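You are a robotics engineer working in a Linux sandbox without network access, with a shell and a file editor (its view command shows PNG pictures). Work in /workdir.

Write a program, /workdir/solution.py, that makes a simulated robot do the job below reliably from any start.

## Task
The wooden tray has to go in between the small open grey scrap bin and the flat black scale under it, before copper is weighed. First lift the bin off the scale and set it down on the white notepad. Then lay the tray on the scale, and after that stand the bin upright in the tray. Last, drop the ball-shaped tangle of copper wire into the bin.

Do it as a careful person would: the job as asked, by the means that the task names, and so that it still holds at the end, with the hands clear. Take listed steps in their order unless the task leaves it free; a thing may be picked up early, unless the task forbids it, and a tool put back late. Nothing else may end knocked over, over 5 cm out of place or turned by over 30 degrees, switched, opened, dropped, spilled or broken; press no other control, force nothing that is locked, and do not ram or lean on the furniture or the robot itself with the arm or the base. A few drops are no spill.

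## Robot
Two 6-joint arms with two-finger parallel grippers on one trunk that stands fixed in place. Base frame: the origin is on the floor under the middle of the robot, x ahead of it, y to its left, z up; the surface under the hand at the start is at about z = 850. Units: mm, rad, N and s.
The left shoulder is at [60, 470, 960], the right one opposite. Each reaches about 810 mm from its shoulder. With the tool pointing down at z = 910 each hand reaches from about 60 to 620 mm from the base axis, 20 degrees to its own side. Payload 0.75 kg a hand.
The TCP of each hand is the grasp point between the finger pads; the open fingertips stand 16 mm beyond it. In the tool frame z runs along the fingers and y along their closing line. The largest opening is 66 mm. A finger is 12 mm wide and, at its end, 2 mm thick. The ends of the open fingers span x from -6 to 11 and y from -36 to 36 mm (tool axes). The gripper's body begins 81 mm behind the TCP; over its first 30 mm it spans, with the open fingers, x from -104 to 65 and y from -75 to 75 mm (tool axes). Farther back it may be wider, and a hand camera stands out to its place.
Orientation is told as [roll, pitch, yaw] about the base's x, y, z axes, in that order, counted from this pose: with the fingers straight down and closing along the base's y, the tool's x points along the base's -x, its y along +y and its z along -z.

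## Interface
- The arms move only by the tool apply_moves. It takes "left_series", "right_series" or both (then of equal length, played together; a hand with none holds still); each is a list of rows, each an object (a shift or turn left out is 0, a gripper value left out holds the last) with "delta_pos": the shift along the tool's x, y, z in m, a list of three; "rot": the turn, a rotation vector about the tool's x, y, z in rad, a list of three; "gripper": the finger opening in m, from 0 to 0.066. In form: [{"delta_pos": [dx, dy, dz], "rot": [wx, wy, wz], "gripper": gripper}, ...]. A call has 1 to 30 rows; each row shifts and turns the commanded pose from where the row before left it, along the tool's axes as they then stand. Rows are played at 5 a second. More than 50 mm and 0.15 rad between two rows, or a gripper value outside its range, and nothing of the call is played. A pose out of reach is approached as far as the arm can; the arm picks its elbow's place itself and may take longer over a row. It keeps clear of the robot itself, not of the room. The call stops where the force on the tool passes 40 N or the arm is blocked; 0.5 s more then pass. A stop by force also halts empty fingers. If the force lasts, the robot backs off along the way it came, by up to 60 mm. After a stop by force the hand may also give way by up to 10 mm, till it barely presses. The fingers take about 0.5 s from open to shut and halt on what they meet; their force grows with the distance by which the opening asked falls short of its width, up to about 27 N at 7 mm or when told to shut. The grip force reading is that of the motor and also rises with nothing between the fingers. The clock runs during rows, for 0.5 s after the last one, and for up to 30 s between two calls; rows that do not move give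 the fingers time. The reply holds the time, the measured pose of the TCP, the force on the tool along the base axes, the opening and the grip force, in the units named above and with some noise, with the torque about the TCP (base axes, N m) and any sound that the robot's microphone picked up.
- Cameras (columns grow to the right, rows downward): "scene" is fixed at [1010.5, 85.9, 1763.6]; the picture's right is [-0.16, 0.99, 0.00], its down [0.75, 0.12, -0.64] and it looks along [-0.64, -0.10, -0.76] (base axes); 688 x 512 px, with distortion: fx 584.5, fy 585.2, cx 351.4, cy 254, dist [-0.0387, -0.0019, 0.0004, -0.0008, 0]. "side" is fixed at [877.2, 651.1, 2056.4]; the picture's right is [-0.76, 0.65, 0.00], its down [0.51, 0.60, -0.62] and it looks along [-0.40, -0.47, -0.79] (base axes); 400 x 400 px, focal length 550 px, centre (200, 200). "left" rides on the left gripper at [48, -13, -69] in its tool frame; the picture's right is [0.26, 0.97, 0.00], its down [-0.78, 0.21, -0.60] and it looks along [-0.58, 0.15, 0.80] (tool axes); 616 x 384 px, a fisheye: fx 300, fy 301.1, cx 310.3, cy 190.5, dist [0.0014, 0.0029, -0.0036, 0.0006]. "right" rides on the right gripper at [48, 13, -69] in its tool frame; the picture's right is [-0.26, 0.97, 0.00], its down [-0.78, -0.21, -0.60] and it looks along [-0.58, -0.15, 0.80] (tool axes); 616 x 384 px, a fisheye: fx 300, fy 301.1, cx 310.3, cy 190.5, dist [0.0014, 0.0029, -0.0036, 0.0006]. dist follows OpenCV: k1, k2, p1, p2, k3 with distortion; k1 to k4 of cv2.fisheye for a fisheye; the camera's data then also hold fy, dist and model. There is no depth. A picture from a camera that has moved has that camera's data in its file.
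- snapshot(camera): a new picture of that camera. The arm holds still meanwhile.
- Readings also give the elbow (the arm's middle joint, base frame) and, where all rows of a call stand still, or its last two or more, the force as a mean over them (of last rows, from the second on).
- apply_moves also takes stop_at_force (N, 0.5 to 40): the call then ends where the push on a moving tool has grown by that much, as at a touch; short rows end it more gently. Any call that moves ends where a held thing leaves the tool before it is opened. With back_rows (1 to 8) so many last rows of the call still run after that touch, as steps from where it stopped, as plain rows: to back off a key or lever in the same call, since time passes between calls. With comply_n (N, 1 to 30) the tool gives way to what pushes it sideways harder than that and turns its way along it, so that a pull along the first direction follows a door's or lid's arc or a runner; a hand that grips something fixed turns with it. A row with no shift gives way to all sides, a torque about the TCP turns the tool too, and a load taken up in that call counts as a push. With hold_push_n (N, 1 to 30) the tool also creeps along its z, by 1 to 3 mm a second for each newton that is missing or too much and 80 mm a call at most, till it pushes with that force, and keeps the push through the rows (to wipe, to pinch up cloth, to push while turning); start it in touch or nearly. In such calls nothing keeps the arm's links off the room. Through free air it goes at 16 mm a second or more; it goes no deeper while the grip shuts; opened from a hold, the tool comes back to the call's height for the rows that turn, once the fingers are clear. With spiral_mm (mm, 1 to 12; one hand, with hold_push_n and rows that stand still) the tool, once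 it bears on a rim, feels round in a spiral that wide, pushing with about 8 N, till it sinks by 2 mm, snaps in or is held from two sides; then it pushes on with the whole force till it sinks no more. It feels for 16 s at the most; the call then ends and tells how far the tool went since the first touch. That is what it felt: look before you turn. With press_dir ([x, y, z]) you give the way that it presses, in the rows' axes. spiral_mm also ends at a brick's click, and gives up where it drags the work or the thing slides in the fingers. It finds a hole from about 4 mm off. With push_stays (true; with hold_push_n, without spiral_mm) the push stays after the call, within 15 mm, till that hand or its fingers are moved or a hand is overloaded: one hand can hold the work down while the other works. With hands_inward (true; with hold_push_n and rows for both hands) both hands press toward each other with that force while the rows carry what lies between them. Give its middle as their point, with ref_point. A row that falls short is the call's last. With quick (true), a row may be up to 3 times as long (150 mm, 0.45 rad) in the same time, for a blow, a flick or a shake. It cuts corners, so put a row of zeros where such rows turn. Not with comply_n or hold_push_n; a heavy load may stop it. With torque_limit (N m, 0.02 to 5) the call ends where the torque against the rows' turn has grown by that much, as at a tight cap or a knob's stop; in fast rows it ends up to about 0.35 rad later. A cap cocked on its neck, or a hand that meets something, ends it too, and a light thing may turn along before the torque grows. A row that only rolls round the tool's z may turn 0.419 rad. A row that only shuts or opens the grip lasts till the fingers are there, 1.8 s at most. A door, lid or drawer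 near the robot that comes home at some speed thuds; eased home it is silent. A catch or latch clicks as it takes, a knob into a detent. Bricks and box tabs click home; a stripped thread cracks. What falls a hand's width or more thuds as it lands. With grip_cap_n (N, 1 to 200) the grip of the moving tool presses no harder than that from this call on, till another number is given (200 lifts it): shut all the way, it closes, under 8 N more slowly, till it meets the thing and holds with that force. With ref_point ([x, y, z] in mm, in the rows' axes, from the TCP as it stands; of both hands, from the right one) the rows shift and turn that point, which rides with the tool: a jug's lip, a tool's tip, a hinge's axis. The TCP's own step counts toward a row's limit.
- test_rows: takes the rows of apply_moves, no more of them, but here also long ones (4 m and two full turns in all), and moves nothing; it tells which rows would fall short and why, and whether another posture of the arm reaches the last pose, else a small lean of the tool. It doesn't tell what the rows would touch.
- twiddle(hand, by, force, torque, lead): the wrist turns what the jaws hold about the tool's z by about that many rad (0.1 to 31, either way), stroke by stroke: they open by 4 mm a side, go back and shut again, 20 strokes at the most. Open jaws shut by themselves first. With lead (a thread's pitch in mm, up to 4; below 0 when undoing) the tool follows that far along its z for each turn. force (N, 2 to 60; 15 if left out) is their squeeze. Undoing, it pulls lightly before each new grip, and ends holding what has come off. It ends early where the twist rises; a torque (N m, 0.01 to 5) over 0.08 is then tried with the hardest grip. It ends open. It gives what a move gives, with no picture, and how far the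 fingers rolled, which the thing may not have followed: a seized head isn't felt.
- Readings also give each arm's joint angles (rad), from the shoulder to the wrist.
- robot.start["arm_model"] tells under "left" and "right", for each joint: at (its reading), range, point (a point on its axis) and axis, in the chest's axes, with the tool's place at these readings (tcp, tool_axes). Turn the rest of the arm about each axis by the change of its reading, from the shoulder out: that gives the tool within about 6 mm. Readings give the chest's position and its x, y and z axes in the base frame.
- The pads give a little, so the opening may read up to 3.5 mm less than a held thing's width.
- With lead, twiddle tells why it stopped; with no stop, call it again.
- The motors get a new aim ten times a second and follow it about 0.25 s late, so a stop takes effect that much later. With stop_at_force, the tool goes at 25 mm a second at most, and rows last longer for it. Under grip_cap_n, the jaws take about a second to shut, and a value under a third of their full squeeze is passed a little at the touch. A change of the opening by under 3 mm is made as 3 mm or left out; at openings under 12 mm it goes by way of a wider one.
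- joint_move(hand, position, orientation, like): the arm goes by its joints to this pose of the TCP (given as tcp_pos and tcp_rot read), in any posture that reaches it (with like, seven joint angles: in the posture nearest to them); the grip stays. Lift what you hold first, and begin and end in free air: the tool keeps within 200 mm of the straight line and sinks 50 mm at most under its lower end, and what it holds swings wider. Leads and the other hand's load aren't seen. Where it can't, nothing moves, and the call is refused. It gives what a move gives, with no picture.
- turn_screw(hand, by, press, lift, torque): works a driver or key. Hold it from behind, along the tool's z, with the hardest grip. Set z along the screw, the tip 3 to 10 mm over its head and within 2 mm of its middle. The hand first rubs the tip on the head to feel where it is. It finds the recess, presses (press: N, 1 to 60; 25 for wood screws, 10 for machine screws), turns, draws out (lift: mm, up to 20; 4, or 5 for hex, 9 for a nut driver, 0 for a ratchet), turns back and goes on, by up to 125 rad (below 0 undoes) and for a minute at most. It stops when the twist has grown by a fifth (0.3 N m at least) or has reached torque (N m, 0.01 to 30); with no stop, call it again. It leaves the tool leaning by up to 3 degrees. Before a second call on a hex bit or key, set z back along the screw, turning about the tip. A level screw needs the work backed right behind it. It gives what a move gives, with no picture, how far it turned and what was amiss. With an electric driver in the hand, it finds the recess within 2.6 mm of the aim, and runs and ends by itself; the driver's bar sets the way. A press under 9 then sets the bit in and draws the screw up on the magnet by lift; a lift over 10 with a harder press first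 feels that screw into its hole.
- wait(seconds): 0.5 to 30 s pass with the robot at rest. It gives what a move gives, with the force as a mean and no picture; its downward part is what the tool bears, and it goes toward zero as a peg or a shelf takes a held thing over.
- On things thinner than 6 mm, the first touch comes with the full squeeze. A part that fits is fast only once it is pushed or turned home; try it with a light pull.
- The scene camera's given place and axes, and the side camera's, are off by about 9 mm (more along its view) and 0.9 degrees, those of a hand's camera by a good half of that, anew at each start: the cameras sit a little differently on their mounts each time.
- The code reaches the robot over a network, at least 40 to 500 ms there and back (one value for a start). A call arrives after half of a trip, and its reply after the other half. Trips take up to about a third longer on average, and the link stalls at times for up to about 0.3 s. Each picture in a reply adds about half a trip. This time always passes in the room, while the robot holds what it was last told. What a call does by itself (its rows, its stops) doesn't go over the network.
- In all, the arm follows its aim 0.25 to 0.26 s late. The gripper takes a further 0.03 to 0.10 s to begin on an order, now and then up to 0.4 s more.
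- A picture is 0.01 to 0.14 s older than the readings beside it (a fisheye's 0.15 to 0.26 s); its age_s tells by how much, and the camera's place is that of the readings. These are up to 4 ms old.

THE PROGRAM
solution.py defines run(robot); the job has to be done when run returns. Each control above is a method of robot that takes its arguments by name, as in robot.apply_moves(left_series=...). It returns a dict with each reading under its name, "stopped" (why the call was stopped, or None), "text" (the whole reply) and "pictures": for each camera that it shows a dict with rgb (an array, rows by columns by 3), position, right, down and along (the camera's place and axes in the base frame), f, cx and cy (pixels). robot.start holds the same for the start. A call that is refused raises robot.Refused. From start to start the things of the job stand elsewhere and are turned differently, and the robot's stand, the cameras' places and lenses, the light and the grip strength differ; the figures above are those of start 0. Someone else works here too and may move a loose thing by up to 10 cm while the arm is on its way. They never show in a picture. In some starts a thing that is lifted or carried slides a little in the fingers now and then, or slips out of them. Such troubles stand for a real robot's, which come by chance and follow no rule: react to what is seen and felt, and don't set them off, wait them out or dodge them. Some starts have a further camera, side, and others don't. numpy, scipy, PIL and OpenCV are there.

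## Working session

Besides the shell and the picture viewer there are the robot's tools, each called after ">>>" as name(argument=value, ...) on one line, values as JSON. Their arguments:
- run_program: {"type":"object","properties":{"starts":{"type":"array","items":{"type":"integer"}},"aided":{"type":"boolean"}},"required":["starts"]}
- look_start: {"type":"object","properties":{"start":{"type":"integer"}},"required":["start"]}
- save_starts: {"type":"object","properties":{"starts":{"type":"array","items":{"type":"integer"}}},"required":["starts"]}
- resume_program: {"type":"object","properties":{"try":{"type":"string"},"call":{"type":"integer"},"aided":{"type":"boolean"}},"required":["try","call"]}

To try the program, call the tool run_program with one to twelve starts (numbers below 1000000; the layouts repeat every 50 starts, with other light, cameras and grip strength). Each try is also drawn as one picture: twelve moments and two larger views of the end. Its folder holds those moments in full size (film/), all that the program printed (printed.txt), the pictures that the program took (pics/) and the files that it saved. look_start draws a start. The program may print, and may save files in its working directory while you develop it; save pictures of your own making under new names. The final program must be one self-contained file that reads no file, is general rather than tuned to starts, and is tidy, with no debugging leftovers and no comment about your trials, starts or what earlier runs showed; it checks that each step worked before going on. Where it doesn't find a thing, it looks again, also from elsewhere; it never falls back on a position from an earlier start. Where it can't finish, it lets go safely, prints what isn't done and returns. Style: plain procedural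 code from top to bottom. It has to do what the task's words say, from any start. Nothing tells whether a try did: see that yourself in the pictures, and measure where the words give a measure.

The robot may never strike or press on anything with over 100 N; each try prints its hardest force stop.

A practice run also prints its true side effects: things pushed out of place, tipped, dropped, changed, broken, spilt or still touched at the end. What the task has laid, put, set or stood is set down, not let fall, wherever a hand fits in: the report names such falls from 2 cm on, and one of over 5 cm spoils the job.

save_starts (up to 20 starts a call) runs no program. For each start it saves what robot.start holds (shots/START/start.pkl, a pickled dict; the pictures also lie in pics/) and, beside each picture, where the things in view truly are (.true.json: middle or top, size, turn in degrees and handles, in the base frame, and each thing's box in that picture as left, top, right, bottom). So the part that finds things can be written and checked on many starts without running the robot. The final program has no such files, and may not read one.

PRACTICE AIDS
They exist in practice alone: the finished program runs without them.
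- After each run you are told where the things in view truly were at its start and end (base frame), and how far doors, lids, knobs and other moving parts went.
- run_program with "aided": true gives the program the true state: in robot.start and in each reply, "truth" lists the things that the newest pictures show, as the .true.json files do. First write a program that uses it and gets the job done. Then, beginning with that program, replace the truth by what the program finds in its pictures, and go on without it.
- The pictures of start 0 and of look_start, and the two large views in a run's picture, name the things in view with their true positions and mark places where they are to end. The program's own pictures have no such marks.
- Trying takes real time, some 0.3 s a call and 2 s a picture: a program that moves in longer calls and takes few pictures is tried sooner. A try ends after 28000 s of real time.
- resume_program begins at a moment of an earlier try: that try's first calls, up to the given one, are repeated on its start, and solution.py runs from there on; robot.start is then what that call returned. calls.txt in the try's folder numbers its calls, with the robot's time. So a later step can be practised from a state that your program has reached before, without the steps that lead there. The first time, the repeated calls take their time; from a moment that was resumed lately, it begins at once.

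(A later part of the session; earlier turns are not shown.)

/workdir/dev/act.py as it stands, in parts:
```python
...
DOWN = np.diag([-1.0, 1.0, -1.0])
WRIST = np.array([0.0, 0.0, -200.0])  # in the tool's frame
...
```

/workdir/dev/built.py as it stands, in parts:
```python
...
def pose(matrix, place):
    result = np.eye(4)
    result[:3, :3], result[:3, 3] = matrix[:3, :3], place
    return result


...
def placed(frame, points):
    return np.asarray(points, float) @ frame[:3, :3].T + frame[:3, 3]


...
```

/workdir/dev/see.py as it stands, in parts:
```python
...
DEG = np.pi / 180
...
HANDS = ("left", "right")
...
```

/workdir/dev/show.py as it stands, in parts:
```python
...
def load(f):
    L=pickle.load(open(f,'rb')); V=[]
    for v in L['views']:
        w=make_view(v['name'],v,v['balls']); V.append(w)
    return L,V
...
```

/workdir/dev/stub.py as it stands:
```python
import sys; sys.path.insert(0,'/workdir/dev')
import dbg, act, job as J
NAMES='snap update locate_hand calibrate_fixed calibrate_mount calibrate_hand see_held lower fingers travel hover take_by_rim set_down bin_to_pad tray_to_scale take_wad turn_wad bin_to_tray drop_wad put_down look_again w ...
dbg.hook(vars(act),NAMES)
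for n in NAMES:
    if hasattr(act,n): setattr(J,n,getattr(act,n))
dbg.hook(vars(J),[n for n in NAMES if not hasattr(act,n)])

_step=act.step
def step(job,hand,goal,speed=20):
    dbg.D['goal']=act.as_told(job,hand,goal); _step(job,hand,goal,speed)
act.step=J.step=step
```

```bash
cd /workdir; cat dev/job.py
```

```text
from collections import Counter
from act import *


# ---------------------------------------------------------------- planning

HELD_OPENINGS = {"bin": (0.8, 9), "tray": (6, 19), "wad": (45, 67)}
SKEW = 25 * DEG  # by so much the wad may lie askew for the fingers to go round it
OVER_BIN = 225  # the hand's height over the bin's underside at which even a wad that hangs low clears the rim
# Outer points of the left hand with its fingers open: the rail, the fingers, the camera and the wrist.
BODY = np.array([[x, side * y, z] for side in (1, -1) for x, y, z in
                 ((24, 75, -81), (-24, 75, -81), (24, 75, -111), (24, 35, -81), (22, 68, -63), (20, 62, -45), (-20, 62, -45),
                  (18, 57, -35), (17, 53, -25), (15, 48, -15), (13, 43, -5), (11, 39, 5), (35, 30, -150), (35, 30, -200))]
                + [[64, y, z] for y in (12, -13, -38) for z in (-57, -75)])


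def camera_height(lean):
    """How far the hand camera's housing stays above the TCP of a leaning hand."""
    return 57 * np.cos(lean) - 64 * np.sin(lean)


def gap(name, frame, other, other_frame):
    """The free distance in the plan between two things; below 0 where they overlap."""
    points = wad_outline(1e4 * UP, LIES[0])[0] if other == "wad" else SHAPES[other]["points"]
    beyond = np.abs(placed(inv(frame) @ other_frame, points)[:, :2]) - SIZES[name][:2]
    return (norm(np.maximum(beyond, 0), axis=1) + np.minimum(beyond.max(1), 0)).min()


def room(job, points):
    """By about how many mm the scene camera shows each point to be clear of the other things on the table."""
    view, distances = job["clutter"]
    camera = job["poses"]["scene"]
    return sample(distances, project(view, camera, points)) * norm(points - camera[:3, 3], axis=1) / view["f"]


def rim_grip(job, name, goals):
    """The easiest grip on a long wall that reaches the thing and one of its goals, in the thing's frame, and that goal."""
    hand, frame, options = HAND_FOR[name], job["poses"][name], []
    for lean in np.arange(0, 34, 3) * DEG:
        across, up = (72, 125 - min(24, camera_height(lean) - 4)) if name == "bin" else (95, 25)
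        for goal, side, yaw, along in product(goals, (1, -1), (0, np.pi), (0, 25, 50)):
            grip = tool([-along * np.cos(yaw), side * across, up], yaw, lean)
            worst = max(strain(job, hand, shifted(way @ grip, 30 * UP)) for way in (frame, goal))
            worst += 0.2 * strain(job, hand, between(frame, goal, 0.5) @ grip)
            options.append((worst + 25 * lean + (0.25 if name == "bin" else 0.8) * along + 8 * apart(frame, goal)[1]
                            + 0.02 * norm((frame @ grip)[:2, 3]), grip, goal))
    return min(options, key=lambda option: option[0])[1:]


def bearing(job, place):
    """The direction from the left shoulder to a place."""
    way = place - job["shoulder"]["left"]
    return np.arctan2(way[1], way[0])


def awkwardness(job, poses, frame):
    """How hard a low pose is for the left hand, by its reach and by how near it comes to what stands about."""
    points = placed(frame, BODY)
    clear = room(job, points[points[:, 2] < TABLE + 130]).min()
    cost = strain(job, "left", shifted(frame, 15 * UP)) + max(0, 18 - clear) + 3 * max(0, 8 - clear)
    for name in ("bin", "tray"):
        clear = (np.abs(placed(inv(poses[name]), points)) - SIZES[name]).max(1).min()
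        cost += max(0, 18 - clear) + 2 * max(0, 8 - clear)
    return cost


def wad_top(job):
    return job["poses"]["wad"][:3, 3] + 2 * job["poses"]["lie"][:3, 3]


def wad_skew(job, grip):
    return wrap(heading(grip) - yaw_of(job["poses"]["wad"]), np.pi)


def wad_grip(job, skew=SKEW):
    """The handiest grip on the wad with the tray on the scale, at most so skew to the wad. Returns its cost and its pose."""
    poses, options = dict(job["poses"]), []
    if not tray_on_scale(job):
        poses["tray"] = tray_goal(job)
    middle = wad_top(job) - 34 * UP
    for aside, lean, short in product(range(-90, 91, 5), (0, 10, 20, 25, 30, 35, 40, 45, 50, 55), (7, 14)):
        grip = tool(middle, bearing(job, middle) + aside * DEG, lean * DEG) @ level([0, 0, -short], 0)
        askew = abs(wad_skew(job, grip))
        if askew <= skew:
            options.append((awkwardness(job, poses, grip) + 0.15 * lean + 0.4 * short + 20 * min(askew, SKEW) ** 2, grip))
    return min(options, key=lambda option: option[0])


def twist_pose(job, angle):
    """Where the fingertips best come to rest on the wad to twist it by this angle. Returns the cost and the pose."""
    poses, options = job["poses"], []
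    top = wad_top(job) - 2 * UP
    for aside, lean in product(range(-60, 61, 5), range(20, 61, 5)):
        start = level(top, bearing(job, top) + aside * DEG) @ tool([-7 * np.sin(lean * DEG), 0, 0], 0, lean * DEG)
        across = np.sign(angle) * wad_skew(job, start) % np.pi
        options.append((max(awkwardness(job, poses, frame) for frame in (start, twisted(start, [0, 0, 0, 0, 0, angle], top)))
                        + 0.15 * lean + 100 * max(0, 38 * DEG - across, across - 110 * DEG), start))
    return min(options, key=lambda option: option[0])


def twist_angle(job):
    """By how much to twist the wad next so that it is handier to grip; 0 if that is not worth it."""
    cost, grip = wad_grip(job, np.pi)
    angle = np.sign(wad_skew(job, grip)) * 32 * DEG
    return angle if wad_grip(job)[0] > cost + 0.4 * twist_pose(job, angle)[0] + 3 else 0


def waiting_pose(job):
    """Where the left hand waits with the wad: low over the tray's former place, near the scale, with the wad about level."""
    poses, grip, options = dict(job["poses"], bin=shifted(job["poses"]["tray"], 8 * UP)), job["grips"]["wad"], []
    for x, y, lean in product(range(-80, 81, 20), range(-50, 51, 25), range(0, 36, 5)):
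        place = placed(job["free place"], [x, y, 0])
        goal = tool(place, bearing(job, place), lean * DEG)
        wad = goal @ inv(grip)
        lump = wad @ poses["lie"]
        goal[2, 3] += TABLE + 22 - lump[2, 3] + norm(WAD * lump[2, :3], WAD_ROUNDNESS)
        options.append((awkwardness(job, poses, goal) + 40 * tilt_of(wad) + 2 * max(0, 55 - gap("tray", poses["tray"], "wad", wad))
                        + 0.15 * norm((goal - poses["tray"])[:2, 3]) - 0.1 * place[0], goal))
    return min(options, key=lambda option: option[0])[1]


def drop_path(job):
    """The left hand's poses high over the bin, at its mouth, and where it gets the wad lowest into it."""
    frame, leans, options = job["poses"]["bin"], np.arange(0, 56, 5) * DEG, []
    for along, lean in product((-45, -20, 0, 20, 45), leans):
        place = placed(frame, [along, 0, 125 - min(25, camera_height(lean) - 8)])
        goal = tool(place, bearing(job, place), lean)
        mouth = pose(goal, placed(frame, [along, 0, 170]))
        options.append((strain(job, "left", mouth) + place[2] + 0.1 * abs(along), mouth, goal))
    _, mouth, goal = min(options, key=lambda option: option[0])
    overs = [tool([*goal[:2, 3], frame[2, 3] + OVER_BIN], heading(goal), lean) for lean in leans]
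    return min(overs, key=lambda over: strain(job, "left", over) + 40 * apart(over, goal)[1]), mouth, goal


def tray_goal(job):
    """Across the scale, clear of its keys on the near side, and as central as the wad, the way to it and the bin allow."""
    poses, options = job["poses"], []
    way_in = level(poses["wad"][:3, 3], bearing(job, poses["wad"][:3, 3])) @ level([-55, 0, 0], 0)
    for along, aside in product((31, 28), range(-36, 37, 4)):
        goal = poses["scale"] @ level([along, aside, 18], np.pi / 2)
        clear = min([9] + [gap("tray", goal, name, poses[name]) for name in (("wad", "bin") if bin_on_pad(job) else ("wad",))])
        options.append((0.2 * abs(aside) + 0.4 * max(0, abs(aside) - 20) - 0.1 * along - 1.5 * clear
                        - 0.4 * min(20, gap("tray", goal, "wad", way_in)), goal))
    return min(options, key=lambda option: option[0])[1]


def pad_goal(job):
    """On the notepad, as central and as square to it as leaves room for the tray on the scale."""
    pad, tray, options = job["poses"]["pad"], tray_goal(job), []
    away = (pad - tray)[:3, 3] * [1, 1, 0] / norm((pad - tray)[:2, 3])
    for spin, shift in product(np.arange(-30, 91, 5) * DEG, range(0, 41, 5)):
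        goal = level(pad[:3, 3] + shift * away + 8 * UP, yaw_of(job["poses"]["scale"]) + spin)
        skew = abs(wrap(yaw_of(goal) - yaw_of(pad), np.pi))
        clear = min(25, gap("tray", tray, "bin", goal), gap("tray", job["poses"]["tray"], "bin", goal))
        options.append((0.5 * shift + 10 * skew + 5 * abs(spin) - clear, goal))
    return min(options, key=lambda option: option[0])[1]


def tray_path(job, goal):
    """Two way points that take the tray low over the table and round what stands there."""
    poses, options = job["poses"], []
    start = pose(poses["tray"], [*poses["tray"][:2, 3], goal[2, 3]])
    rim = SHAPES["tray"]["points"][SHAPES["tray"]["points"][:, 2] == 30]
    for back, first, second in product((0, 25, 50, 75), (0, 0.35, 0.6), (0.6, 0.8, 1)):
        one, two = between(start, goal, first), between(start, goal, second)
        way = [start, pose(start, [start[0, 3] - back, one[1, 3], goal[2, 3]]),
               pose(goal, [start[0, 3] - back if second < 1 else goal[0, 3], two[1, 3], goal[2, 3]]), goal]
        steps = [between(a, b, share) for a, b in zip(way, way[1:]) for share in (0.25, 0.5, 0.75, 1)]
        crowding = 0
        for frame in steps:
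            points = placed(frame, rim)
            clear = [25, *room(job, points)[points[:, 0] > poses["scale"][0, 3]]]
            crowding += 25 - min(clear + [gap("tray", frame, name, poses[name]) for name in ("wad", "bin")])
        worst = max(strain(job, "left", frame @ job["grips"]["tray"]) for frame in steps)
        options.append((worst + 0.5 * crowding + 0.2 * back + first + abs(second - 0.8), way[1:3]))
    return min(options, key=lambda option: option[0])[1]


# ---------------------------------------------------------------- checks

def lies_at(frame, goal, spans):
    """Whether a thing lies level and within these distances of a goal, along the goal's axes."""
    return tilt_of(frame) < 3.5 * DEG and (np.abs(placed(inv(goal), frame[:3, 3])) < spans).all()


def bin_on_pad(job):
    return lies_at(job["poses"]["bin"], shifted(job["poses"]["pad"], 8 * UP), (50, 50, 8))


def tray_on_scale(job):
    tray, middle = job["poses"]["tray"], job["poses"]["scale"] @ level([36, 0, 18], 0)
    return lies_at(tray, middle, (15, 46, 8)) and abs(tray[:3, 0] @ middle[:3, 0]) < 0.1


def bin_in_tray(job):
    return lies_at(job["poses"]["bin"], job["poses"]["tray"] @ level([0, 0, 8], 0), (14, 26, 9))


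def wad_in_bin(job, views):
    """Whether copper shows through the bin's mouth."""
    for view in views:
        camera, mouth = job["poses"][view["name"]], placed(job["poses"]["bin"], np.mgrid[-108:109:4, -64:65:4, 125:126].reshape(3, -1).T)
        if (sample(likeness(view, camera, "wad"), project(view, camera, mouth)) > 0.2).sum() > 25:
            return True
    return False


def still_there(job, views, name):
    frame = job["poses"][name]
    return clear_match(fit(views, job["poses"], [name], {name: (frame[:3, 3], spreads(3, 0, 0, 1))}, 6, 1)[1][name])


def in_reach(job, name, goal):
    """Whether a held thing can be taken to a pose as it lies in the fingers."""
    return strain(job, HAND_FOR[name], goal @ job["grips"][name]) < 75


def holds(job, name):
    least, most = HELD_OPENINGS[name]
    return least < job["reply"][HAND_FOR[name] + "_grip_width"] < most


def check_grip(job, name):
    if not holds(job, name):
        raise Trouble("the %s is not in the fingers" % name)


def see_held(job, name):
    """Measure how the bin or the tray lies in the hand. Returns the fixed cameras' views."""
    hand = HAND_FOR[name]
    views = snap(job, *job["fixed"], hand)
    check_grip(job, name)
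    now = hand_pose(job, hand)
    poses = dict(job["poses"], **{name: now @ inv(job["grips"][name]), hand: now @ job["mount"][hand]})
    free = {name: (now[:3, 3], spreads(5, 8, 6, 3)), hand: (now[:3, 3], spreads(3, 2, 1.5, 1.5))}
    poses, match = fit(views, poses, [name], free, 24, 200)
    if not clear_match(match[name]):
        raise Trouble("the %s is not seen in the hand" % name)
    job["poses"][name], job["grips"][name] = poses[name], inv(poses[name]) @ now
    return views[:-1]


# ---------------------------------------------------------------- handling

def approach(job, name, plan, above=55):
    """Bring the open fingers over a thing, following it if it has been moved. Returns the hand's pose for the grip."""
    hand, poses, height = HAND_FOR[name], job["poses"], TABLE + (200 if bin_in_tray(job) else 125)
    for _ in range(4):
        before, lie, grip = poses[name], poses["lie"], plan()
        if strain(job, hand, grip) > 110:
            raise Trouble("the %s lies out of reach" % name)
        travel(job, hand, shifted(grip, above * UP), height)
        *views, close = snap(job, *job["fixed"], hand)
        if name == "wad" and job["tumbled"]:
            see_lie(job, views, close)
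        if not update(job, views, name):
            raise Trouble("the %s is no longer seen where it was" % name)
        distance, angle = apart(before, poses[name])
        if not locate_hand(job, close):
            travel(job, hand, between(hand_pose(job, hand), parking(hand), 0.4), height)
            locate_hand(job, *snap(job, hand))
        elif distance < 15 and angle < 8 * DEG and poses["lie"] is lie:
            return poses[name] @ inv(before) @ grip
    raise Trouble("the hand does not find its place over the %s" % name)


def shut_on(job, name):
    job["taken from"][name] = job["poses"][name]
    job["grips"][name] = inv(job["poses"][name]) @ hand_pose(job, HAND_FOR[name])
    fingers(job, HAND_FOR[name], 0)
    check_grip(job, name)


def take_by_rim(job, name, goals):
    """Grip a long wall from above, unless the thing is held already. Returns the goal that suits the grip."""
    hand, poses = HAND_FOR[name], job["poses"]
    if name not in job["grips"]:
        fingers(job, hand, 44)
        grip = approach(job, name, lambda: poses[name] @ rim_grip(job, name, goals)[0])
        if lower(job, hand, grip, -14 if name == "tray" else 0) > 12:
            raise Trouble("the fingers do not get down over the %s's wall" % name)
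        shut_on(job, name)
    return min(goals, key=lambda goal: strain(job, hand, shifted(goal, 30 * UP) @ job["grips"][name]) + 8 * apart(poses[name], goal)[1])


def carry(job, name, goal, within=6.0):
    hand = HAND_FOR[name]
    try:
        if in_reach(job, name, goal):
            move(job, hand, goal @ job["grips"][name], within, 40, 10)
    finally:
        job["poses"][name] = hand_pose(job, hand) @ inv(job["grips"][name])
    check_grip(job, name)


def hover(job, name, goal, within):
    """Carry the thing to a pose and correct by sight till it is there. Returns the last views."""
    for _ in range(5):
        carry(job, name, goal, 0.6 * within)
        views = see_held(job, name)
        miss = (job["poses"][name] - goal)[:3, 3] * [1, 1, 0.5]
        if max(norm(miss), 110 * apart(job["poses"][name], goal)[1]) < within or not in_reach(job, name, goal):
            break
    return views


def lift(job, name, height):
    """Lift a thing straight up; if it slides in the fingers, put it back so that it can be gripped anew."""
    frame, grip = job["poses"][name], job["grips"][name]
    goal = level([*frame[:2, 3], height], yaw_of(frame))
    carry(job, name, goal, 4)
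    see_held(job, name)
    if job["grips"][name][2, 3] > grip[2, 3] + 11:
        put_down(job, name)
        raise Trouble("the %s slides in the fingers" % name)
    if not lies_at(job["poses"][name], goal, (10, 10, 7)):
        hover(job, name, goal, 7)


def set_down(job, name, goal, above, within):
    """Line the thing up over its goal, lower it till it bears, see that it sits right and let go."""
    hand, over, origin = HAND_FOR[name], shifted(goal, above * UP), job["taken from"][name]
    hover(job, name, over, within)
    if not in_reach(job, name, over):
        hover(job, name, level([*origin[:2, 3], over[2, 3]], yaw_of(origin)), 8)
        put_down(job, name)
        raise Trouble("the %s has shifted in the fingers and is put back" % name)
    lower(job, hand, goal @ job["grips"][name])
    see_held(job, name)
    if not lies_at(job["poses"][name], goal, (within + 4, within + 4, 12)):
        raise Trouble("the %s does not come to rest at its goal" % name)
    job["poses"][name] = level([*job["poses"][name][:2, 3], goal[2, 3]], yaw_of(job["poses"][name]))
    del job["grips"][name]
    fingers(job, hand, 34)


def withdraw(job):
    """Note what has slipped out, and take the empty hands up and away."""
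    for name in [name for name in job["grips"] if not holds(job, name)]:
        frame = job["poses"][name]
        job["poses"][name] = level([*frame[:2, 3], TABLE if name == "wad" else frame[2, 3] - 25], yaw_of(frame))
        del job["grips"][name]
    for hand in HANDS:
        now = hand_pose(job, hand)
        if hand not in [HAND_FOR[name] for name in job["grips"]]:
            if now[2, 3] < TABLE + 200:
                fingers(job, hand, max(34, job["reply"][hand + "_grip_width"]))
                move(job, hand, shifted(now, 35 * UP - 45 * now[:3, 2]), 15, 30)
            travel(job, hand, parking(hand))


def look_over(job):
    """See where the free things are now. Look again through the hands' cameras, and from elsewhere, for one that is not found."""
    poses = job["poses"]
    views = snap(job, *job["fixed"])
    job["wad in bin"] = "wad" not in job["grips"] and wad_in_bin(job, views)
    job["tumbled"] = job["tries"][take_wad] > 0 and "wad" not in job["grips"] and not job["wad in bin"]
    if job["tumbled"]:
        see_lie(job, views)
    for name in ("bin", "tray", "wad"):
        if name in job["grips"] or (name == "wad" and job["wad in bin"]):
            continue
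        if not update(job, views, name) and not look_again(job, name):
            raise Trouble("the %s is not found" % name)
    job["clutter"] = views[0], clutter_map(views[0], poses)


def look_again(job, name):
    """Search for a thing through the cameras of the empty hands, from several places."""
    for place in ((290, 310), (330, 170), (380, 400)):
        for hand in set(HANDS) - {HAND_FOR[held] for held in job["grips"]}:
            travel(job, hand, tool([place[0], place[1] * (1 if hand == "left" else -1), TABLE + 280], 0, 15 * DEG))
            view, = snap(job, hand)
            locate_hand(job, view)
            job["poses"][hand] = hand_pose(job, hand) @ job["mount"][hand]
            if update(job, [view], name):
                return True
    return False


# ---------------------------------------------------------------- the steps

def bin_to_pad(job):
    poses = job["poses"]
    height = max(TABLE + 42, poses["tray"][2, 3] + 44 if gap("tray", poses["tray"], "bin", poses["bin"]) < -20 else 0)
    take_by_rim(job, "bin", [pad_goal(job)])
    lift(job, "bin", height)
    above = height - TABLE - 8
    on_the_way = between(poses["bin"], shifted(pad_goal(job), above * UP), 0.35)
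    for _ in range(2):
        update(job, hover(job, "bin", on_the_way, 14), "pad")
        goal = pad_goal(job)
        if still_there(job, hover(job, "bin", shifted(goal, above * UP), 14), "pad"):
            break
    set_down(job, "bin", goal, above, 7)


def tray_to_scale(job):
    poses = job["poses"]
    if "wad" in job["grips"]:
        put_down(job, "wad")
        return
    if "tray" not in job["grips"] and gap("tray", poses["tray"], "scale", poses["scale"]) > 0:
        views, before = snap(job, *job["fixed"]), poses["scale"]
        if not update(job, views, "scale") and not look_again(job, "scale"):
            raise Trouble("the scale is not found")
        if lies_at(poses["scale"], before, (12, 12, 5)) and apart(poses["scale"], before)[1] < 4 * DEG:
            poses["scale"] = before
    goal = tray_goal(job)
    goal = take_by_rim(job, "tray", [goal, goal @ level([0, 0, 0], np.pi)])
    lift(job, "tray", goal[2, 3] + 22)
    for way in tray_path(job, shifted(goal, 22 * UP)):
        views = hover(job, "tray", way, 12)
    set_down(job, "tray", goal, 22, 4)


def turn_wad(job):
    """Twist the wad under the resting fingertips so that the fingers fit round it."""
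    poses = job["poses"]
    fingers(job, "left", 66)
    for _ in range(3):
        angle = twist_angle(job)
        if not angle:
            return
        start = approach(job, "wad", lambda: twist_pose(job, angle)[1], 32)
        move(job, "left", shifted(start, 24 * UP), 3)
        press = 12 if lower(job, "left", start, -6) > -4 else 4
        now, middle = reading(job, "left"), as_told(job, "left", poses["wad"])[:3, 3]
        play(job, "left", [now] + [twisted(now, [0, 0, -press, 0, 0, part], middle) for part in np.linspace(0, angle, 12)])
        poses["wad"] = poses["wad"] @ level([0, 0, 0], angle)
        now = hand_pose(job, "left")
        move(job, "left", pose(now, [*now[:2, 3], TABLE + 102]), 6)
        if not update(job, snap(job, *job["fixed"]), "wad"):
            raise Trouble("the wad is not seen after the twist")


def take_wad(job):
    fingers(job, "left", 66)
    grip = approach(job, "wad", lambda: wad_grip(job)[1])
    move(job, "left", shifted(grip, 50 * UP), 3)
    if lower(job, "left", grip, 0, 8) > 12:
        raise Trouble("the fingers do not get down round the wad")
    shut_on(job, "wad")
    now = hand_pose(job, "left")
    way = [shifted(now, 20 * UP), shifted(now, 65 * UP) @ pose(turn([0, -10 * DEG, 0]), [0, 0, 0])]
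    if not bin_in_tray(job):
        rest = waiting_pose(job)
        way += [shifted(rest, 40 * UP), rest]
    for frame in way:
        carry(job, "wad", frame @ inv(job["grips"]["wad"]), 8)


def bin_to_tray(job):
    poses = job["poses"]
    goal = level(poses["tray"][:3, 3] + 8 * UP, yaw_of(poses["tray"]))
    goal = take_by_rim(job, "bin", [goal, goal @ level([0, 0, 0], np.pi)])
    lift(job, "bin", goal[2, 3] + 38)
    update(job, hover(job, "bin", between(poses["bin"], shifted(goal, 38 * UP), 0.4), 12), "tray")
    goal = nearer_end(level(poses["tray"][:3, 3] + 8 * UP, yaw_of(poses["tray"])), goal)
    set_down(job, "bin", goal, 38, 3)


def drop_wad(job):
    (over, mouth, goal), before = drop_path(job), job["poses"]["bin"]
    travel(job, "left", over, over[2, 3])
    job["poses"]["wad"] = hand_pose(job, "left") @ inv(job["grips"]["wad"])
    if update(job, snap(job, *job["fixed"]), "bin") and apart(before, job["poses"]["bin"])[0] > 15:
        raise Trouble("the bin has been moved")
    check_grip(job, "wad")
    move(job, "left", mouth, 8)
    lower(job, "left", goal, 0)
    job["poses"]["wad"] = shifted(job["poses"]["bin"], 5 * UP)
    for _ in range(4):
        fingers(job, "left", 66)
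        if fingers(job, "left", 30) < 40:
            break


def put_down(job, name):
    """Lower a held thing straight down till it bears, and let go."""
    hand = HAND_FOR[name]
    frame = hand_pose(job, hand) @ inv(job["grips"][name])
    lower(job, hand, pose(frame, [*frame[:2, 3], TABLE]) @ job["grips"][name])
    job["poses"][name] = hand_pose(job, hand) @ inv(job["grips"].pop(name))
    fingers(job, hand, 66 if name == "wad" else 34)


def next_step(job):
    """The step that is due, or None. The wad is picked up before the bin comes back and stands in the way."""
    tries, lying = job["tries"], "wad" not in job["grips"] and not job["wad in bin"]
    if not tray_on_scale(job) and not bin_on_pad(job):
        return bin_to_pad
    if lying and tries[turn_wad] < 3 + tries[take_wad] and twist_angle(job):
        return turn_wad
    if not tray_on_scale(job):
        return tray_to_scale
    if lying and (tries[take_wad] < 4 or bin_in_tray(job)):
        return take_wad
    if not bin_in_tray(job):
        return bin_to_tray
    return drop_wad if "wad" in job["grips"] else None


def begin(robot):
    start = robot.start
    job = {"robot": robot, "reply": start, "poses": {}, "grips": {}, "taken from": {}, "mount": {}, "tries": Counter(),
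           "fixed": [name for name in ("scene", "side") if name in start["pictures"]],
           "error": {hand: np.eye(4) for hand in HANDS}, "sightings": {hand: [] for hand in HANDS},
           "shoulder": {hand: np.add(start["chest position"], start["arm_model"][hand]["point"][1]) for hand in HANDS}}
    job["told mount"] = {hand: inv(reading(job, hand)) @ make_view(hand, start["pictures"][hand], None)["told"] for hand in HANDS}
    return job


def calibrate(job):
    calibrate_fixed(job)
    for hand in HANDS:
        calibrate_hand(job, hand)
    poses = job["poses"]
    for name in HEIGHTS:
        if name not in poses and not look_again(job, name):
            raise Trouble("the %s is not found" % name)
    poses["scale"] = nearer_end(poses["bin"] @ level([-20, 0, -18], 0), np.eye(4))
    job["free place"] = poses["tray"]


def work(job):
    """Look, do the step that is due, and so on. Returns whether the last look showed the job done."""
    task, troubles = None, Counter()
    while sum(troubles.values()) < 16 and max(troubles.values(), default=0) < 6 and job["tries"][task] < 10:
        try:
            withdraw(job)
            if "scale" not in job["poses"]:
                calibrate(job)
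            if not {"bin", "tray"} & set(job["grips"]):
                look_over(job)
                task = next_step(job)
            if task is None:
                return True
            job["tries"][task] += 1
            task(job)
        except (Trouble, job["robot"].Refused) as trouble:
            print("Trouble:", trouble)
            troubles[str(trouble)] += 1
    return False


def give_up(job):
    """Put down what is held, take the hands clear and say what is not done."""
    for name in [*job["grips"], None]:
        try:
            put_down(job, name) if name else withdraw(job)
        except (Trouble, job["robot"].Refused) as trouble:
            print("Trouble:", trouble)
    known = "scale" in job["poses"]
    laid = known and tray_on_scale(job)
    for words, done in (("set the bin on the notepad", laid or known and bin_on_pad(job)),
                        ("lay the tray on the scale", laid),
                        ("stand the bin in the tray", laid and bin_in_tray(job)),
                        ("drop the copper wad into the bin", job.get("wad in bin"))):
        if not done:
            print("Not done:", words)


def run(robot):
    job = begin(robot)
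    if work(job):
        print("The job is done.")
    else:
        give_up(job)
```

```bash
cd /workdir; sed -n 165,330p runs/041_start187/dbg.txt | cut -c1-200
```

```text
  #126 t168.3 l n3 [616.7  81.7 989.1] [  1.4 -59.3   3.8] cmd [-13.9  -0.3  18.2] miss [ 0.2  1.1 -0.5] p-9.5 g65.9/0 F[ 23 -23  -1]
  #127 t169.5 l n3 [ 603.8   81.  1009. ] [  1.  -59.1   3.8] cmd [-13.1  -1.6  18.5] miss [0.  1.1 0.5] p-8.9 g65.9/0 F[ 22 -22   1]
> travel left [ 290.  310. 1130.]
  #128 t171.2 l n5 [ 522.7  134.4 1045.5] [  0.3 -46.8   3.6] cmd [-80.8  56.   29.9] miss [-0.4 -2.5  6.3] p-9.9 g65.9/0 F[ 15 -16   2]
  #129 t172.9 l n5 [ 442.2  193.5 1071.7] [  1.1 -34.4   2.3] cmd [-80.2  58.9  23.3] miss [-0.3  0.2  2.9] p-10.8 g65.9/0 F[ 12 -14   5]
  #130 t174.5 l n5 [ 360.8  249.4 1101.5] [  0.8 -21.4   2.1] cmd [-80.5  56.3  26.7] miss [-0.9 -0.4  3.1] p-12.2 g65.9/0 F[ 10 -11   7]
  #131 t176.2 l n5 [ 280.9  307.8 1130.4] [ 0.4 -8.7  1.7] cmd [-79.9  56.6  26.6] miss [0.  1.8 2.3] p-16.1 g65.9/0 F[ 8 -9  8]
> travel right [ 290. -310. 1130.]
  snap 134 scene side
> wad_in_bin .
< wad_in_bin False
< update True  | bin [ 433.9 -296.7  920.8] y-0.8 t0.0 (e [ 0.6 -0.6  0.9] 0 T0)
< update True  | tray [461.7 243.4 865. ] y94.3 t0.0 (e [ 0.1 -0.1  0.1] 0 T0)
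< update True  | wad [659.9  89.3 886. ] y157.9 t0.0 (e [0.4 1.  0.1] 0 T0)
> tray_to_scale
  snap 137 scene side
< update True  | scale [491.1 -53.1 859. ] y-1.2 t0.0 (e [-5.3  0.1  0.1] 0 T0)
> take_by_rim tray .
> fingers left 44
  #138 t187.4 l n4 [ 279.2  310.  1130.1] [ 0.6 -8.3  1.6] cmd [0. 0. 0.] miss [-0.3  0.5  0. ] p-13.1 g44.2/0 F[ 4 -3  1]
< fingers 44.2
> travel left [367.  236.4 930. ] 975.0
  #139 t189.6 l n6 [ 303.3  285.8 1076.8] [ -3.5 -15.2 -25.6] cmd [ 25.2 -25.  -54.1] miss [-2.   1.6 -0.8] p-12.1 g44.2/0 F[ 9 -9  7]
  #140 t191.4 l n6 [ 331.2  257.5 1023.5] [ -4.  -23.8 -54.2] cmd [ 28.8 -28.4 -61.1] miss [ 0.2 -0.8 -0.5] p-1.7 g44.2/0 F[ 2 -2  7]
  #141 t193.3 l n6 [353.1 232.3 966.5] [ -1.1 -31.7 -84.6] cmd [ 24.4 -25.8 -53.6] miss [-2.5  0.6 -3.9] p0.8 g44.2/0 F[-9  3  1]
  #142 t194.8 l n4 [356.4 230.8 924.8] [ -0.6 -31.8 -84.9] cmd [ -2.1  -0.2 -44. ] miss [ 2.7  0.  -0.5] p0.1 g44.2/0 F[ 4 -1  7]
  snap 146 scene side left
< update True  | tray [461.7 243.4 865. ] y94.2 t0.0 (e [ 0.  -0.1  0.1] 0 T0)
< hand left True [16.2 12.3  5.2] [-1.4 -0.4 -0.3] by [2.4 6.2 0.9]
> lower left [366.9 236.4 875. ] -14
  #147 t200.8 l n5 [350.5 223.8 913.1] [ -0.1 -31.9 -85.5] cmd [ -5.5  -6.7 -12. ] miss [-0.2 -0.3  0.9] p-0.4 g44.2/0 F[3 0 6]
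  #148 t202.5 l n5 [351.4 223.8 902.1] [ -0.1 -31.8 -85.5] cmd [  0.2   0.2 -12. ] miss [ 0.7 -0.2  1. ] p0.5 g44.2/0 F[ 3 -1  8]
  #149 t204.2 l n5 [349.6 223.9 889.8] [ -0.6 -31.3 -85.2] cmd [ -0.8   0.  -12. ] miss [-1.   0.1 -0.3] p0.2 g44.2/0 F[ 4 -1  7]
  #150 t205.8 l n5 [350.3 222.4 878.1] [ -0.4 -31.9 -85.6] cmd [  0.9  -0.2 -12. ] miss [-0.2 -1.3  0.3] p-0.3 g44.2/0 F[ 4 -1  6]
  #151 t207.1 l n3 [350.  223.5 874.5] [ -0.5 -31.8 -85.4] cmd [-0.  1. -4.] miss [-0.3  0.1  0.4] p0.5 g44.2/0 F[ 3 -2  7]
  #152 t208.4 l n3 [351.2 222.9 873.7] [  0.  -32.2 -85.6] cmd [ 0.2 -0.2 -4. ] miss [ 1.  -0.4  3.2] p4.1 g43.5/0 F[ 3 -1 11]
  #153 t209.2 l n1 [351.  222.9 873.6] [  0.  -32.2 -85.5] cmd [-0.   0.   4.4] miss [-0.2 -0.  -4.5] p-1.6 g44.2/0 F[ 2 -1  4]
< lower 3.2383293876049493
> fingers left 0
  #154 t210.9 l n4 [350.1 223.  874.2] [ -0.3 -32.2 -85.3] cmd [0. 0. 0.] miss [-0.9  0.1  0.6] p-1.4 g9.6/25 F[ 2 -1  4]
< fingers 9.6
  #155 t212.5 l n5 [349.4 224.2 909. ] [ -1.  -31.7 -84.7] cmd [ 6.7 -3.  56.2] miss [-1.6  1.3 -4.6] p-16.9 g9.9/26 F[ -2  -1 -15]
  #156 t213.6 l n2 [351.  224.5 912.9] [ -0.1 -31.8 -85.3] cmd [ 2.  -0.6  4.1] miss [-0.4  0.9 -0.2] p-16.3 g9.9/26 F[ -2   0 -15]
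> see_held tray
  snap 160 scene side left
< see_held [-0.2 94.  28.6]  | tray [461.4 244.3 904.4] y94.7 t0.4 (e [-0.3 -0.2 -0.5] -0 T0)
> hover tray [436.3 244.2 890. ] 12
  #161 t217.4 l n4 [327.1 225.2 914.1] [  0.5 -31.9 -85.5] cmd [-30.    2.5  -3.9] miss [0.5 1.1 0. ] p-15.6 g9.9/26 F[15 -7 -6]
> see_held tray
  snap 165 scene side left
< see_held [-0.3 93.8 28.8]  | tray [436.3 246.1 905.2] y94.9 t0.3 (e [-0.5  0.1  0.2] 0 T0)
> hover tray [436.3  -6.9 890. ] 12
  #166 t221.2 l n5 [327.  190.7 913.5] [  0.  -31.9 -86. ] cmd [  3.6 -36.7  -6.8] miss [ 0.4  0.1 -0.5] p-2.6 g9.9/26 F[-11  10  -3]
  #167 t222.8 l n5 [326.4 157.3 913.8] [  0.4 -31.3 -86.8] cmd [  0.  -34.5   0.4] miss [-0.6  1.1 -0.1] p-2.2 g9.9/26 F[-12  11  -3]
  #168 t224.6 l n5 [328.2 120.7 912.5] [  1.1 -31.4 -88.5] cmd [  1.2 -35.6  -0. ] miss [ 0.6 -1.  -1.3] p-2.9 g9.9/26 F[-10  11  -4]
  #169 t226.3 l n5 [329.2  88.3 914.6] [  1.  -31.8 -88.7] cmd [ -0.1 -33.6   1.2] miss [1.1 1.2 0.9] p-3.1 g9.9/26 F[-12  13  -5]
  #170 t227.9 l n5 [328.2  53.1 913.6] [  0.5 -31.2 -89.6] cmd [ -0.6 -35.8  -1. ] miss [-0.4  0.6  0. ] p-3.4 g9.9/26 F[-12  14  -5]
  #171 t229.6 l n5 [329.4  18.1 911.9] [  1.1 -31.3 -90.4] cmd [  1.1 -35.   -0.4] miss [ 0.1  0.1 -1.6] p-2.6 g9.9/26 F[-12  16  -4]
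  #172 t231.3 l n5 [329.1 -16.8 913.1] [  1.2 -31.  -91.3] cmd [  0.5 -34.7   1.5] miss [-0.8 -0.2 -0.3] p-2.4 g9.9/27 F[-13  17  -5]
> see_held tray
  snap 176 scene side left
< see_held [-0.5 92.6 27.9]  | tray [433.6  -7.8 905. ] y88.8 t0.4 (e [ 0.2  0.1 -0.9] -0 T0)
> set_down tray [527.  -69.7 868. ] 22 4
> hover tray [527.  -69.7 890. ] 4
  #177 t235.1 l n5 [357.4 -39.9 913.5] [  1.1 -31.2 -91.8] cmd [ 31.1 -20.7  -0.2] miss [-2.9 -1.8  0.6] p-2.7 g9.9/26 F[-16  20  -6]
  #178 t236.8 l n5 [392.9 -59.9 911.6] [  1.6 -30.8 -91.2] cmd [ 34.4 -18.7  -0.9] miss [ 1.1 -1.3 -1. ] p-3.1 g9.9/26 F[-19  23  -7]
  #179 t238.4 l n5 [423.5 -80.3 913.1] [  1.5 -30.7 -91.2] cmd [ 30.5 -19.2   0.5] miss [ 0.  -1.1  0.7] p-2.1 g9.9/26 F[-24  30  -8]
> see_held tray
  snap 183 scene side left
< see_held [ 0.8 92.4 27.5]  | tray [525.7 -72.6 904.7] y88.6 t0.5 (e [-0.3  0.3 -0.2] -0 T1)
> lower left [434.7 -67.1 895.5]
  #184 t242.7 l n5 [422.5 -77.5 892.9] [  0.7 -30.2 -90. ] cmd [1.8 1.8 5.1] miss [-1.9  0.2 -7.4] p-11.8 g9.9/26 F[ 20 -25  -4]
  #185 t244.1 l n3 [422.1 -76.4 889.9] [  1.  -30.6 -90.4] cmd [ 1.2  0.4 -5.3] miss [-2.1  1.3  1. ] p-1.7 g9.6/26 F[-21  26  -5]
! lower Trouble('the left arm stopped in row 3 (left hand): the force on the tool passed its limit at 40 N (the readings are from after the stop); the commanded pose is now the measured one')
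! set_down Trouble('the left arm stopped in row 3 (left hand): the force on the tool passed its limit at 40 N (the readings are from after the stop); the commanded pose is now the measured one')
! tray_to_scale Trouble('the left arm stopped in row 3 (left hand): the force on the tool passed its limit at 40 N (the readings are from after the stop); the commanded pose is now the measured one')
> travel right [ 290. -310. 1130.]
> tray_to_scale
> take_by_rim tray .
  #186 t245.7 l n4 [423.1 -78.  907.7] [  1.3 -30.4 -90.6] cmd [ 1.5 -4.8 49.2] miss [ 0.5  2.1 -4.2] p-11.9 g9.9/26 F[ -2   3 -11]
  #187 t246.7 l n2 [423.7 -80.4 914.8] [  1.8 -31.  -90.9] cmd [-0.2 -2.   4.2] miss [ 0.8 -0.4  2.9] p-10.8 g9.9/26 F[ -6   9 -12]
> see_held tray
  snap 191 scene side left
< see_held [ 0.9 92.6 27.3]  | tray [526.3 -73.  909.4] y88.9 t0.3 (e [ 0.2 -0.  -0.6] 0 T0)
> hover tray [476.3 -71.  890. ] 12
  #192 t250.4 l n4 [417.7 -77.6 903.9] [  0.7 -30.1 -90.2] cmd [-26.9   3.4  -8.1] miss [ 19.3   2.2 -10. ] p-4.3 g9.9/26 F[-13  16  -6]
! hover Trouble('the left arm stopped in row 3 (left hand): the force on the tool passed its limit at 40 N (the readings are from after the stop); the commanded pose is now the measured one')
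! tray_to_scale Trouble('the left arm stopped in row 3 (left hand): the force on the tool passed its limit at 40 N (the readings are from after the stop); the commanded pose is now the measured one')
> travel right [ 290. -310. 1130.]
> tray_to_scale
> take_by_rim tray .
  #193 t251.8 l n2 [417.7 -75.9 900.5] [  0.2 -29.8 -89.2] cmd [-1.1  1.  22.4] miss [  0.5   1.3 -11.2] p-2.1 g9.9/26 F[-8 10 -2]
! tray_to_scale Trouble('the left arm stopped in row 2 (left hand): the force on the tool passed its limit at 40 N (the readings are from after the stop); the commanded pose is now the measured one')
> travel right [ 290. -310. 1130.]
> tray_to_scale
> take_by_rim tray .
  #194 t253.1 l n3 [415.1 -72.6 897.8] [ -0.5 -29.2 -88.3] cmd [-0.4  0.1 34.9] miss [ -1.9   2.8 -14. ] p-2.1 g9.9/26 F[-22  29  -6]
! tray_to_scale Trouble('the left arm stopped in row 3 (left hand): the force on the tool passed its limit at 40 N (the readings are from after the stop); the commanded pose is now the measured one')
> travel right [ 290. -310. 1130.]
> tray_to_scale
> take_by_rim tray .
  #195 t254.4 l n3 [413.6 -67.8 902.7] [  0.8 -29.9 -88.6] cmd [-1.8  1.7 33.9] miss [-0.4  3.9 -9.1] p-13.1 g9.9/26 F[ 24 -30  -4]
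  #196 t255.6 l n2 [413.4 -70.9 910.3] [  1.9 -30.9 -89.6] cmd [ 1.8 -6.  13.9] miss [-0.4  0.9 -1.5] p-12.8 g9.9/26 F[  3  -2 -11]
> see_held tray
  snap 200 scene side left
< see_held [ 0.5 92.5 27.2]  | tray [517.  -60.8 905.5] y90.5 t0.8 (e [-0.3  1.  -0.4] -0 T1)
> hover tray [467. -61. 890.] 12
  #201 t259.5 l n4 [388.2 -71.9 909.3] [  2.2 -30.8 -90.4] cmd [-27.4   3.   -6.9] miss [-0.6 -0.4 -2.3] p-13.9 g9.9/26 F[ 21 -28  -5]
  #202 t260.9 l n4 [363.6 -72.2 912.5] [  1.9 -30.9 -89.7] cmd [-24.5   0.3   2.1] miss [-0.1 -0.6  1.1] p-14.3 g9.9/26 F[ 19 -26  -6]
> see_held tray
  snap 206 scene side left
< see_held [ 0.1 92.1 27.4]  | tray [466.1 -60.4 905.5] y90.5 t0.6 (e [-0.2  0.3 -0.5] -0 T1)
> hover tray [467.  -67.9 890. ] 12
> see_held tray
  snap 210 scene side left
< see_held [-0.1 92.1 27.9]  | tray [465.9 -60.3 905.8] y90.5 t0.6 (e [-0.4  0.4 -0.1] -0 T1)
> set_down tray [527.  -69.7 868. ] 22 4
> hover tray [527.  -69.7 890. ] 4
  #211 t266.8 l n5 [392.3 -77.  914.3] [  2.3 -30.7 -90.2] cmd [ 30.8  -3.8 -24. ] miss [-1.4 -1.5  1.3] p-2.2 g9.9/26 F[-20  25  -7]
  #212 t268.5 l n5 [423.7 -80.2 912. ] [  2.3 -30.5 -91.4] cmd [32.1 -1.8 -1.9] miss [-0.7 -1.4 -0.4] p-2.2 g9.9/26 F[-26  30  -8]
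> see_held tray
  snap 216 scene side left
< see_held [ 0.9 92.2 27.9]  | tray [526.6 -72.9 905.3] y88.7 t0.4 (e [-0.5  1.  -0.7] -0 T0)
> lower left [434.9 -67.  895.9]
  #217 t272.2 l n5 [424.9 -76.7 900.1] [  1.9 -30.3 -91.3] cmd [0.2 3.2 8.6] miss [ 0.3  1.  -0.1] p-10.1 g9.9/25 F[ 22 -28  -2]
  #218 t273.5 l n3 [427.1 -76.3 899.7] [  2.4 -30.1 -91.1] cmd [ -1.6   0.4 -20.9] miss [2.7 1.3 5.4] p-3.3 g9.9/26 F[-5  8 -2]
  #219 t274.8 l n3 [424.9 -77.4 894.2] [  2.2 -30.2 -91. ] cmd [-3.4 -0.4 -8.4] miss [ 0.5  0.2 -0.1] p-2.3 g9.9/26 F[-3  5 -1]
  #220 t276.0 l n3 [424.2 -77.5 889.4] [  2.3 -30.3 -91.3] cmd [-0.9  0.2 -5.1] miss [-0.2  0.2 -0.8] p0.0 g9.9/26 F[ 10 -10   6]
  #221 t277.4 l n3 [424.6 -78.1 889.4] [  2.5 -30.5 -91.4] cmd [ 0.1 -0.2 -4. ] miss [ 0.3 -0.4  4. ] p-0.1 g9.9/26 F[-15  20  -1]
  #222 t278.6 l n3 [424.2 -77.9 889.3] [  2.4 -30.7 -91.6] cmd [-1.2  1.5 -6.6] miss [-0.1 -0.2  3.9] p2.7 g9.9/27 F[ 6 -7  8]
  #223 t279.9 l n3 [424.7 -79.  889.6] [  2.1 -30.7 -91.6] cmd [ 2.6 -3.   3.6] miss [ 0.4 -1.3  4.3] p2.9 g9.9/26 F[-8 12  4]
  #224 t281.2 l n3 [425.3 -79.6 889.3] [  2.4 -30.6 -91.2] cmd [ 0.5  0.1 10.8] miss [ 1.  -1.9  3.7] p-1.6 g9.9/26 F[ 15 -16   5]
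  #225 t282.4 l n3 [424.7 -78.9 889.3] [  2.9 -30.7 -91.3] cmd [ 0.2  0.5 14.4] miss [ 0.4 -1.2  4. ] p-9.0 g9.9/26 F[ 24 -31   0]
  #226 t283.8 l n3 [424.2 -79.1 890.2] [  2.7 -30.4 -91.4] cmd [  0.3   0.3 -16.7] miss [-0.1 -1.4  4.9] p-2.3 g9.9/26 F[-19  24  -5]
  #227 t285.1 l n3 [423.7 -78.5 889.5] [  2.3 -30.4 -91.4] cmd [-1.5  3.4 -8.6] miss [-0.6 -0.8  3.3] p0.3 g9.9/26 F[-18  22  -2]
  #228 t286.3 l n3 [423.8 -78.5 889.3] [  2.1 -30.8 -91.4] cmd [-0.3  2.  -6.8] miss [-0.5 -0.8  3.8] p2.1 g9.9/26 F[-3  3  5]
  #229 t287.2 l n1 [423.1 -77.5 889.4] [  1.8 -30.4 -91.4] cmd [0.  0.  6.8] miss [-0.7  1.  -6.7] p-0.8 g9.9/26 F[-16  20  -2]
< lower -0.9866673025393311
> see_held tray
  snap 233 scene side left
< see_held [ 0.7 92.2 27.5]  | tray [525.3 -69.2 882.6] y88.4 t0.1 (e [ 0.2  0.7 -0.4] 1 T0)
> fingers left 34
  #234 t292.2 l n4 [422.5 -76.6 889.6] [  1.5 -30.1 -91.4] cmd [0. 0. 0.] miss [ 0.  -0.1  0.1] p-2.8 g33.6/0 F[-3  4 -1]
< fingers 33.6
> fingers left 34
  #235 t293.6 l n4 [422.5 -76.6 889.6] [  1.5 -30.1 -91.4] cmd [0. 0. 0.] miss [0. 0. 0.] p-2.5 g33.6/0 F[-3  3  0]
< fingers 33.6
  #236 t294.9 l n3 [422.5 -67.5 904.2] [  1.8 -29.6 -91.8] cmd [-0.1  8.1 38.6] miss [-0.   1.1 -9.8] p-10.1 g33.6/0 F[ 20 -25  -2]
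  #237 t296.4 l n4 [421.5 -59.9 935.8] [  1.3 -29.6 -91.4] cmd [ 1.   5.7 37.5] miss [-1.1  0.7 -2.6] p-10.0 g33.6/0 F[-4  2 -9]
  #238 t297.8 l n3 [423.2 -53.4 963. ] [  1.4 -30.  -91.2] cmd [ 1.3  7.3 26.9] miss [ 0.4 -0.8  0.3] p-9.5 g33.6/0 F[-2  1 -8]
> travel left [ 290.  310. 1130.]
  #239 t299.5 l n5 [ 386.9   34.7 1008.3] [ -2.7 -25.5 -66.8] cmd [-37.2  89.8  35.8] miss [-0.4 -0.1  5. ] p-9.1 g33.6/0 F[ 15 -17   4]
  #240 t301.1 l n5 [ 351.1  122.6 1048.5] [ -3.3 -20.  -43.3] cmd [-36.   88.6  35.8] miss [ 0.2 -0.7  4.4] p-11.0 g33.6/0 F[ 12 -13   4]
  #241 t302.8 l n5 [ 311.8  211.8 1087.8] [ -2.1 -14.  -21.2] cmd [-36.   89.2  36.7] miss [-3.3  0.   2.6] p-12.7 g33.6/0 F[ 10 -12   6]
  #242 t304.5 l n5 [ 279.4  301.4 1127.4] [ 1.5 -8.9  1.6] cmd [-32.8  88.4  38.4] miss [0.4 1.2 1.2] p-14.4 g33.6/0 F[ 9 -9  9]
> travel right [ 290. -310. 1130.]
  snap 245 scene side
> wad_in_bin .
< wad_in_bin False
< update True  | bin [ 433.9 -296.8  920.8] y-0.6 t0.0 (e [ 0.6 -0.8  0.9] 1 T0)
< update True  | tray [525.6 -69.2 883. ] y88.3 t0.0 (e [0.5 0.7 0.1] 1 T0)
< update True  | wad [659.9  89.1 886. ] y157.8 t0.0 (e [0.4 0.8 0.1] -0 T0)
> take_wad
> fingers left 66
  #246 t313.4 l n4 [ 278.2  303.5 1127. ] [ 1.9 -8.7  1.7] cmd [0. 0. 0.] miss [-0.6  1.1 -0.2] p-6.6 g65.6/0 F[-2  4 -6]
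< fingers 65.6
```

```bash
cd /workdir/dev; cat t33.py; cat main_stub.py | head -120
```

```text
import glob,re,numpy as np,sys
from act import *
job=dict(error={h:np.eye(4) for h in HANDS},shoulder=dict(left=np.array([60,470,960.]),right=np.array([60,-470,960.])))
import pickle; st=pickle.load(open('/workdir/shots/0/start.pkl','rb')); job['shoulder']={h:np.add(st["chest position"],st["arm_model"][h]["point"][1]) for h in HANDS}; print(job['shoulder'])
for f in sorted(sum([glob.glob(f'/workdir/runs/{p}_*/dbg.txt') for p in sys.argv[1:]],[])):
    M={}; task=None
    for l in open(f):
        m=re.match(r'> (bin_to_pad|tray_to_scale|bin_to_tray|take_wad|turn_wad|drop_wad)',l)
        if m: task=m[1]
        m=re.match(r'  #\d+ t\S+ (\w) n\d+ \[(.*?)\] \[(.*?)\]',l)
        if m and task:
            T=pose(Rotation.from_euler('xyz',np.array(m[3].split(),float)*DEG).as_matrix()@DOWN,np.array(m[2].split(),float))
            M[task]=max(M.get(task,0),strain(job,dict(l='left',r='right')[m[1]],T))
    print(f.split('/')[-2][9:],*['%.0f'%M.get(t,-1) for t in ('bin_to_pad','tray_to_scale','bin_to_tray')],end=' | ')
import sys; sys.path.insert(0,'/workdir/dev')
from stub import *
def run(robot):
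    J.run(dbg.Spy(robot))
```

```bash
cd /workdir; grep -h "see_held \[" runs/0[234]*/dbg.txt | grep tray | awk '{gsub(/[\[\]]/," "); print $3}' | awk '{a=$1<0?-$1:$1; k=int((a+6)/12.5)*12.5; c[k]++} END {for (k in c) print k, c[k]}' | sort -n; for f in runs/0[234]*/dbg.txt; do grep "see_held \[" $f | grep tray | awk -v f=$f '{s=$0; gsub(/[\[\]]/," "); a=$3<0?-$3:$3; if (a>15) {print f, s}}' | tail -1; done | cut -c1-160; grep -c "passed its limit" runs/0[234]*/dbg.txt | grep -v ":0"
```

```text
0 307
25 4
runs/038_start104/dbg.txt < see_held [-19.8 -85.9  31.3]  | tray [465.8 -41.4 883.1] y-89.5 t0.1 (e [-0.2  0.9  0.2] 0 T0)
runs/035_start52/dbg.txt:9
runs/035_start68/dbg.txt:8
runs/039_start110/dbg.txt:3
runs/039_start114/dbg.txt:1
runs/041_start187/dbg.txt:7
```

```bash
cd /workdir/dev; cat > t36.py <<'E'
import glob,re,numpy as np,sys
from act import *
import pickle; st=pickle.load(open('/workdir/shots/0/start.pkl','rb')); sh={h[0]:np.add(st["chest position"],st["arm_model"][h]["point"][1]) for h in HANDS}
LF=[]; best={}
for f in sorted(sum([glob.glob(f'/workdir/runs/{p}_*/dbg.txt') for p in sys.argv[1:]],[])):
    M={}; task=None
    for l in open(f):
        m=re.match(r'> (bin_to_pad|tray_to_scale|bin_to_tray|take_wad|turn_wad|drop_wad)',l)
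        if m: task=m[1]
        m=re.match(r'  #\d+ t\S+ (\w) n\d+ \[(.*?)\] \[(.*?)\].*F\[(.*?)\]',l)
        if m and task:
            T=pose(Rotation.from_euler('xyz',np.array(m[3].split(),float)*DEG).as_matrix()@DOWN,np.array(m[2].split(),float))
            L=norm(placed(T,WRIST)-sh[m[1]]); F=norm(np.array(m[4].split(),float))
            LF.append((L,F)); M[task]=max(M.get(task,(0,0)),(L,F))
    s=int(f.split('/')[-2][9:])
    best[s%50]=(s,M)
for k in sorted(best):
    s,M=best[k]; print(k,s,*['%s %.0f'%(t[:6]+t[-3:],M[t][0]) for t in M if M[t][0]>560])
LF=np.array(LF)
for a in range(530,610,5):
    s=LF[(LF[:,0]>=a)&(LF[:,0]<a+5),1]
    if len(s): print(a,len(s),np.percentile(s,[50,90,99,100]).round())
E
python3 t36.py 034 035 036 039 041
```

```text
2 52 bin_topad 577 take_wwad 606
3 103
4 104 turn_wwad 579
5 105 bin_topad 564
6 106
10 160 bin_topad 565 take_wwad 566 bin_toray 579
11 111
12 112
13 113
14 164 turn_wwad 597
18 118 bin_topad 588 take_wwad 568 bin_toray 565
22 122
31 131
32 132 bin_topad 583 bin_toray 565
37 187 turn_wwad 583 tray_tale 589 drop_wwad 600
530 134 [11. 25. 27. 28.]
535 112 [13. 26. 29. 29.]
540 116 [13. 26. 30. 33.]
545 87 [12. 26. 30. 31.]
550 64 [14. 29. 32. 33.]
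555 46 [24. 30. 34. 35.]
560 24 [25. 30. 32. 32.]
565 30 [27. 30. 33. 33.]
570 26 [26. 33. 37. 39.]
575 36 [23. 32. 36. 37.]
580 44 [19. 35. 39. 39.]
585 29 [27. 36. 40. 40.]
590 26 [17. 38. 41. 41.]
595 10 [24. 36. 38. 38.]
600 34 [18. 33. 35. 35.]
605 105 [ 7. 14. 18. 19.]
```

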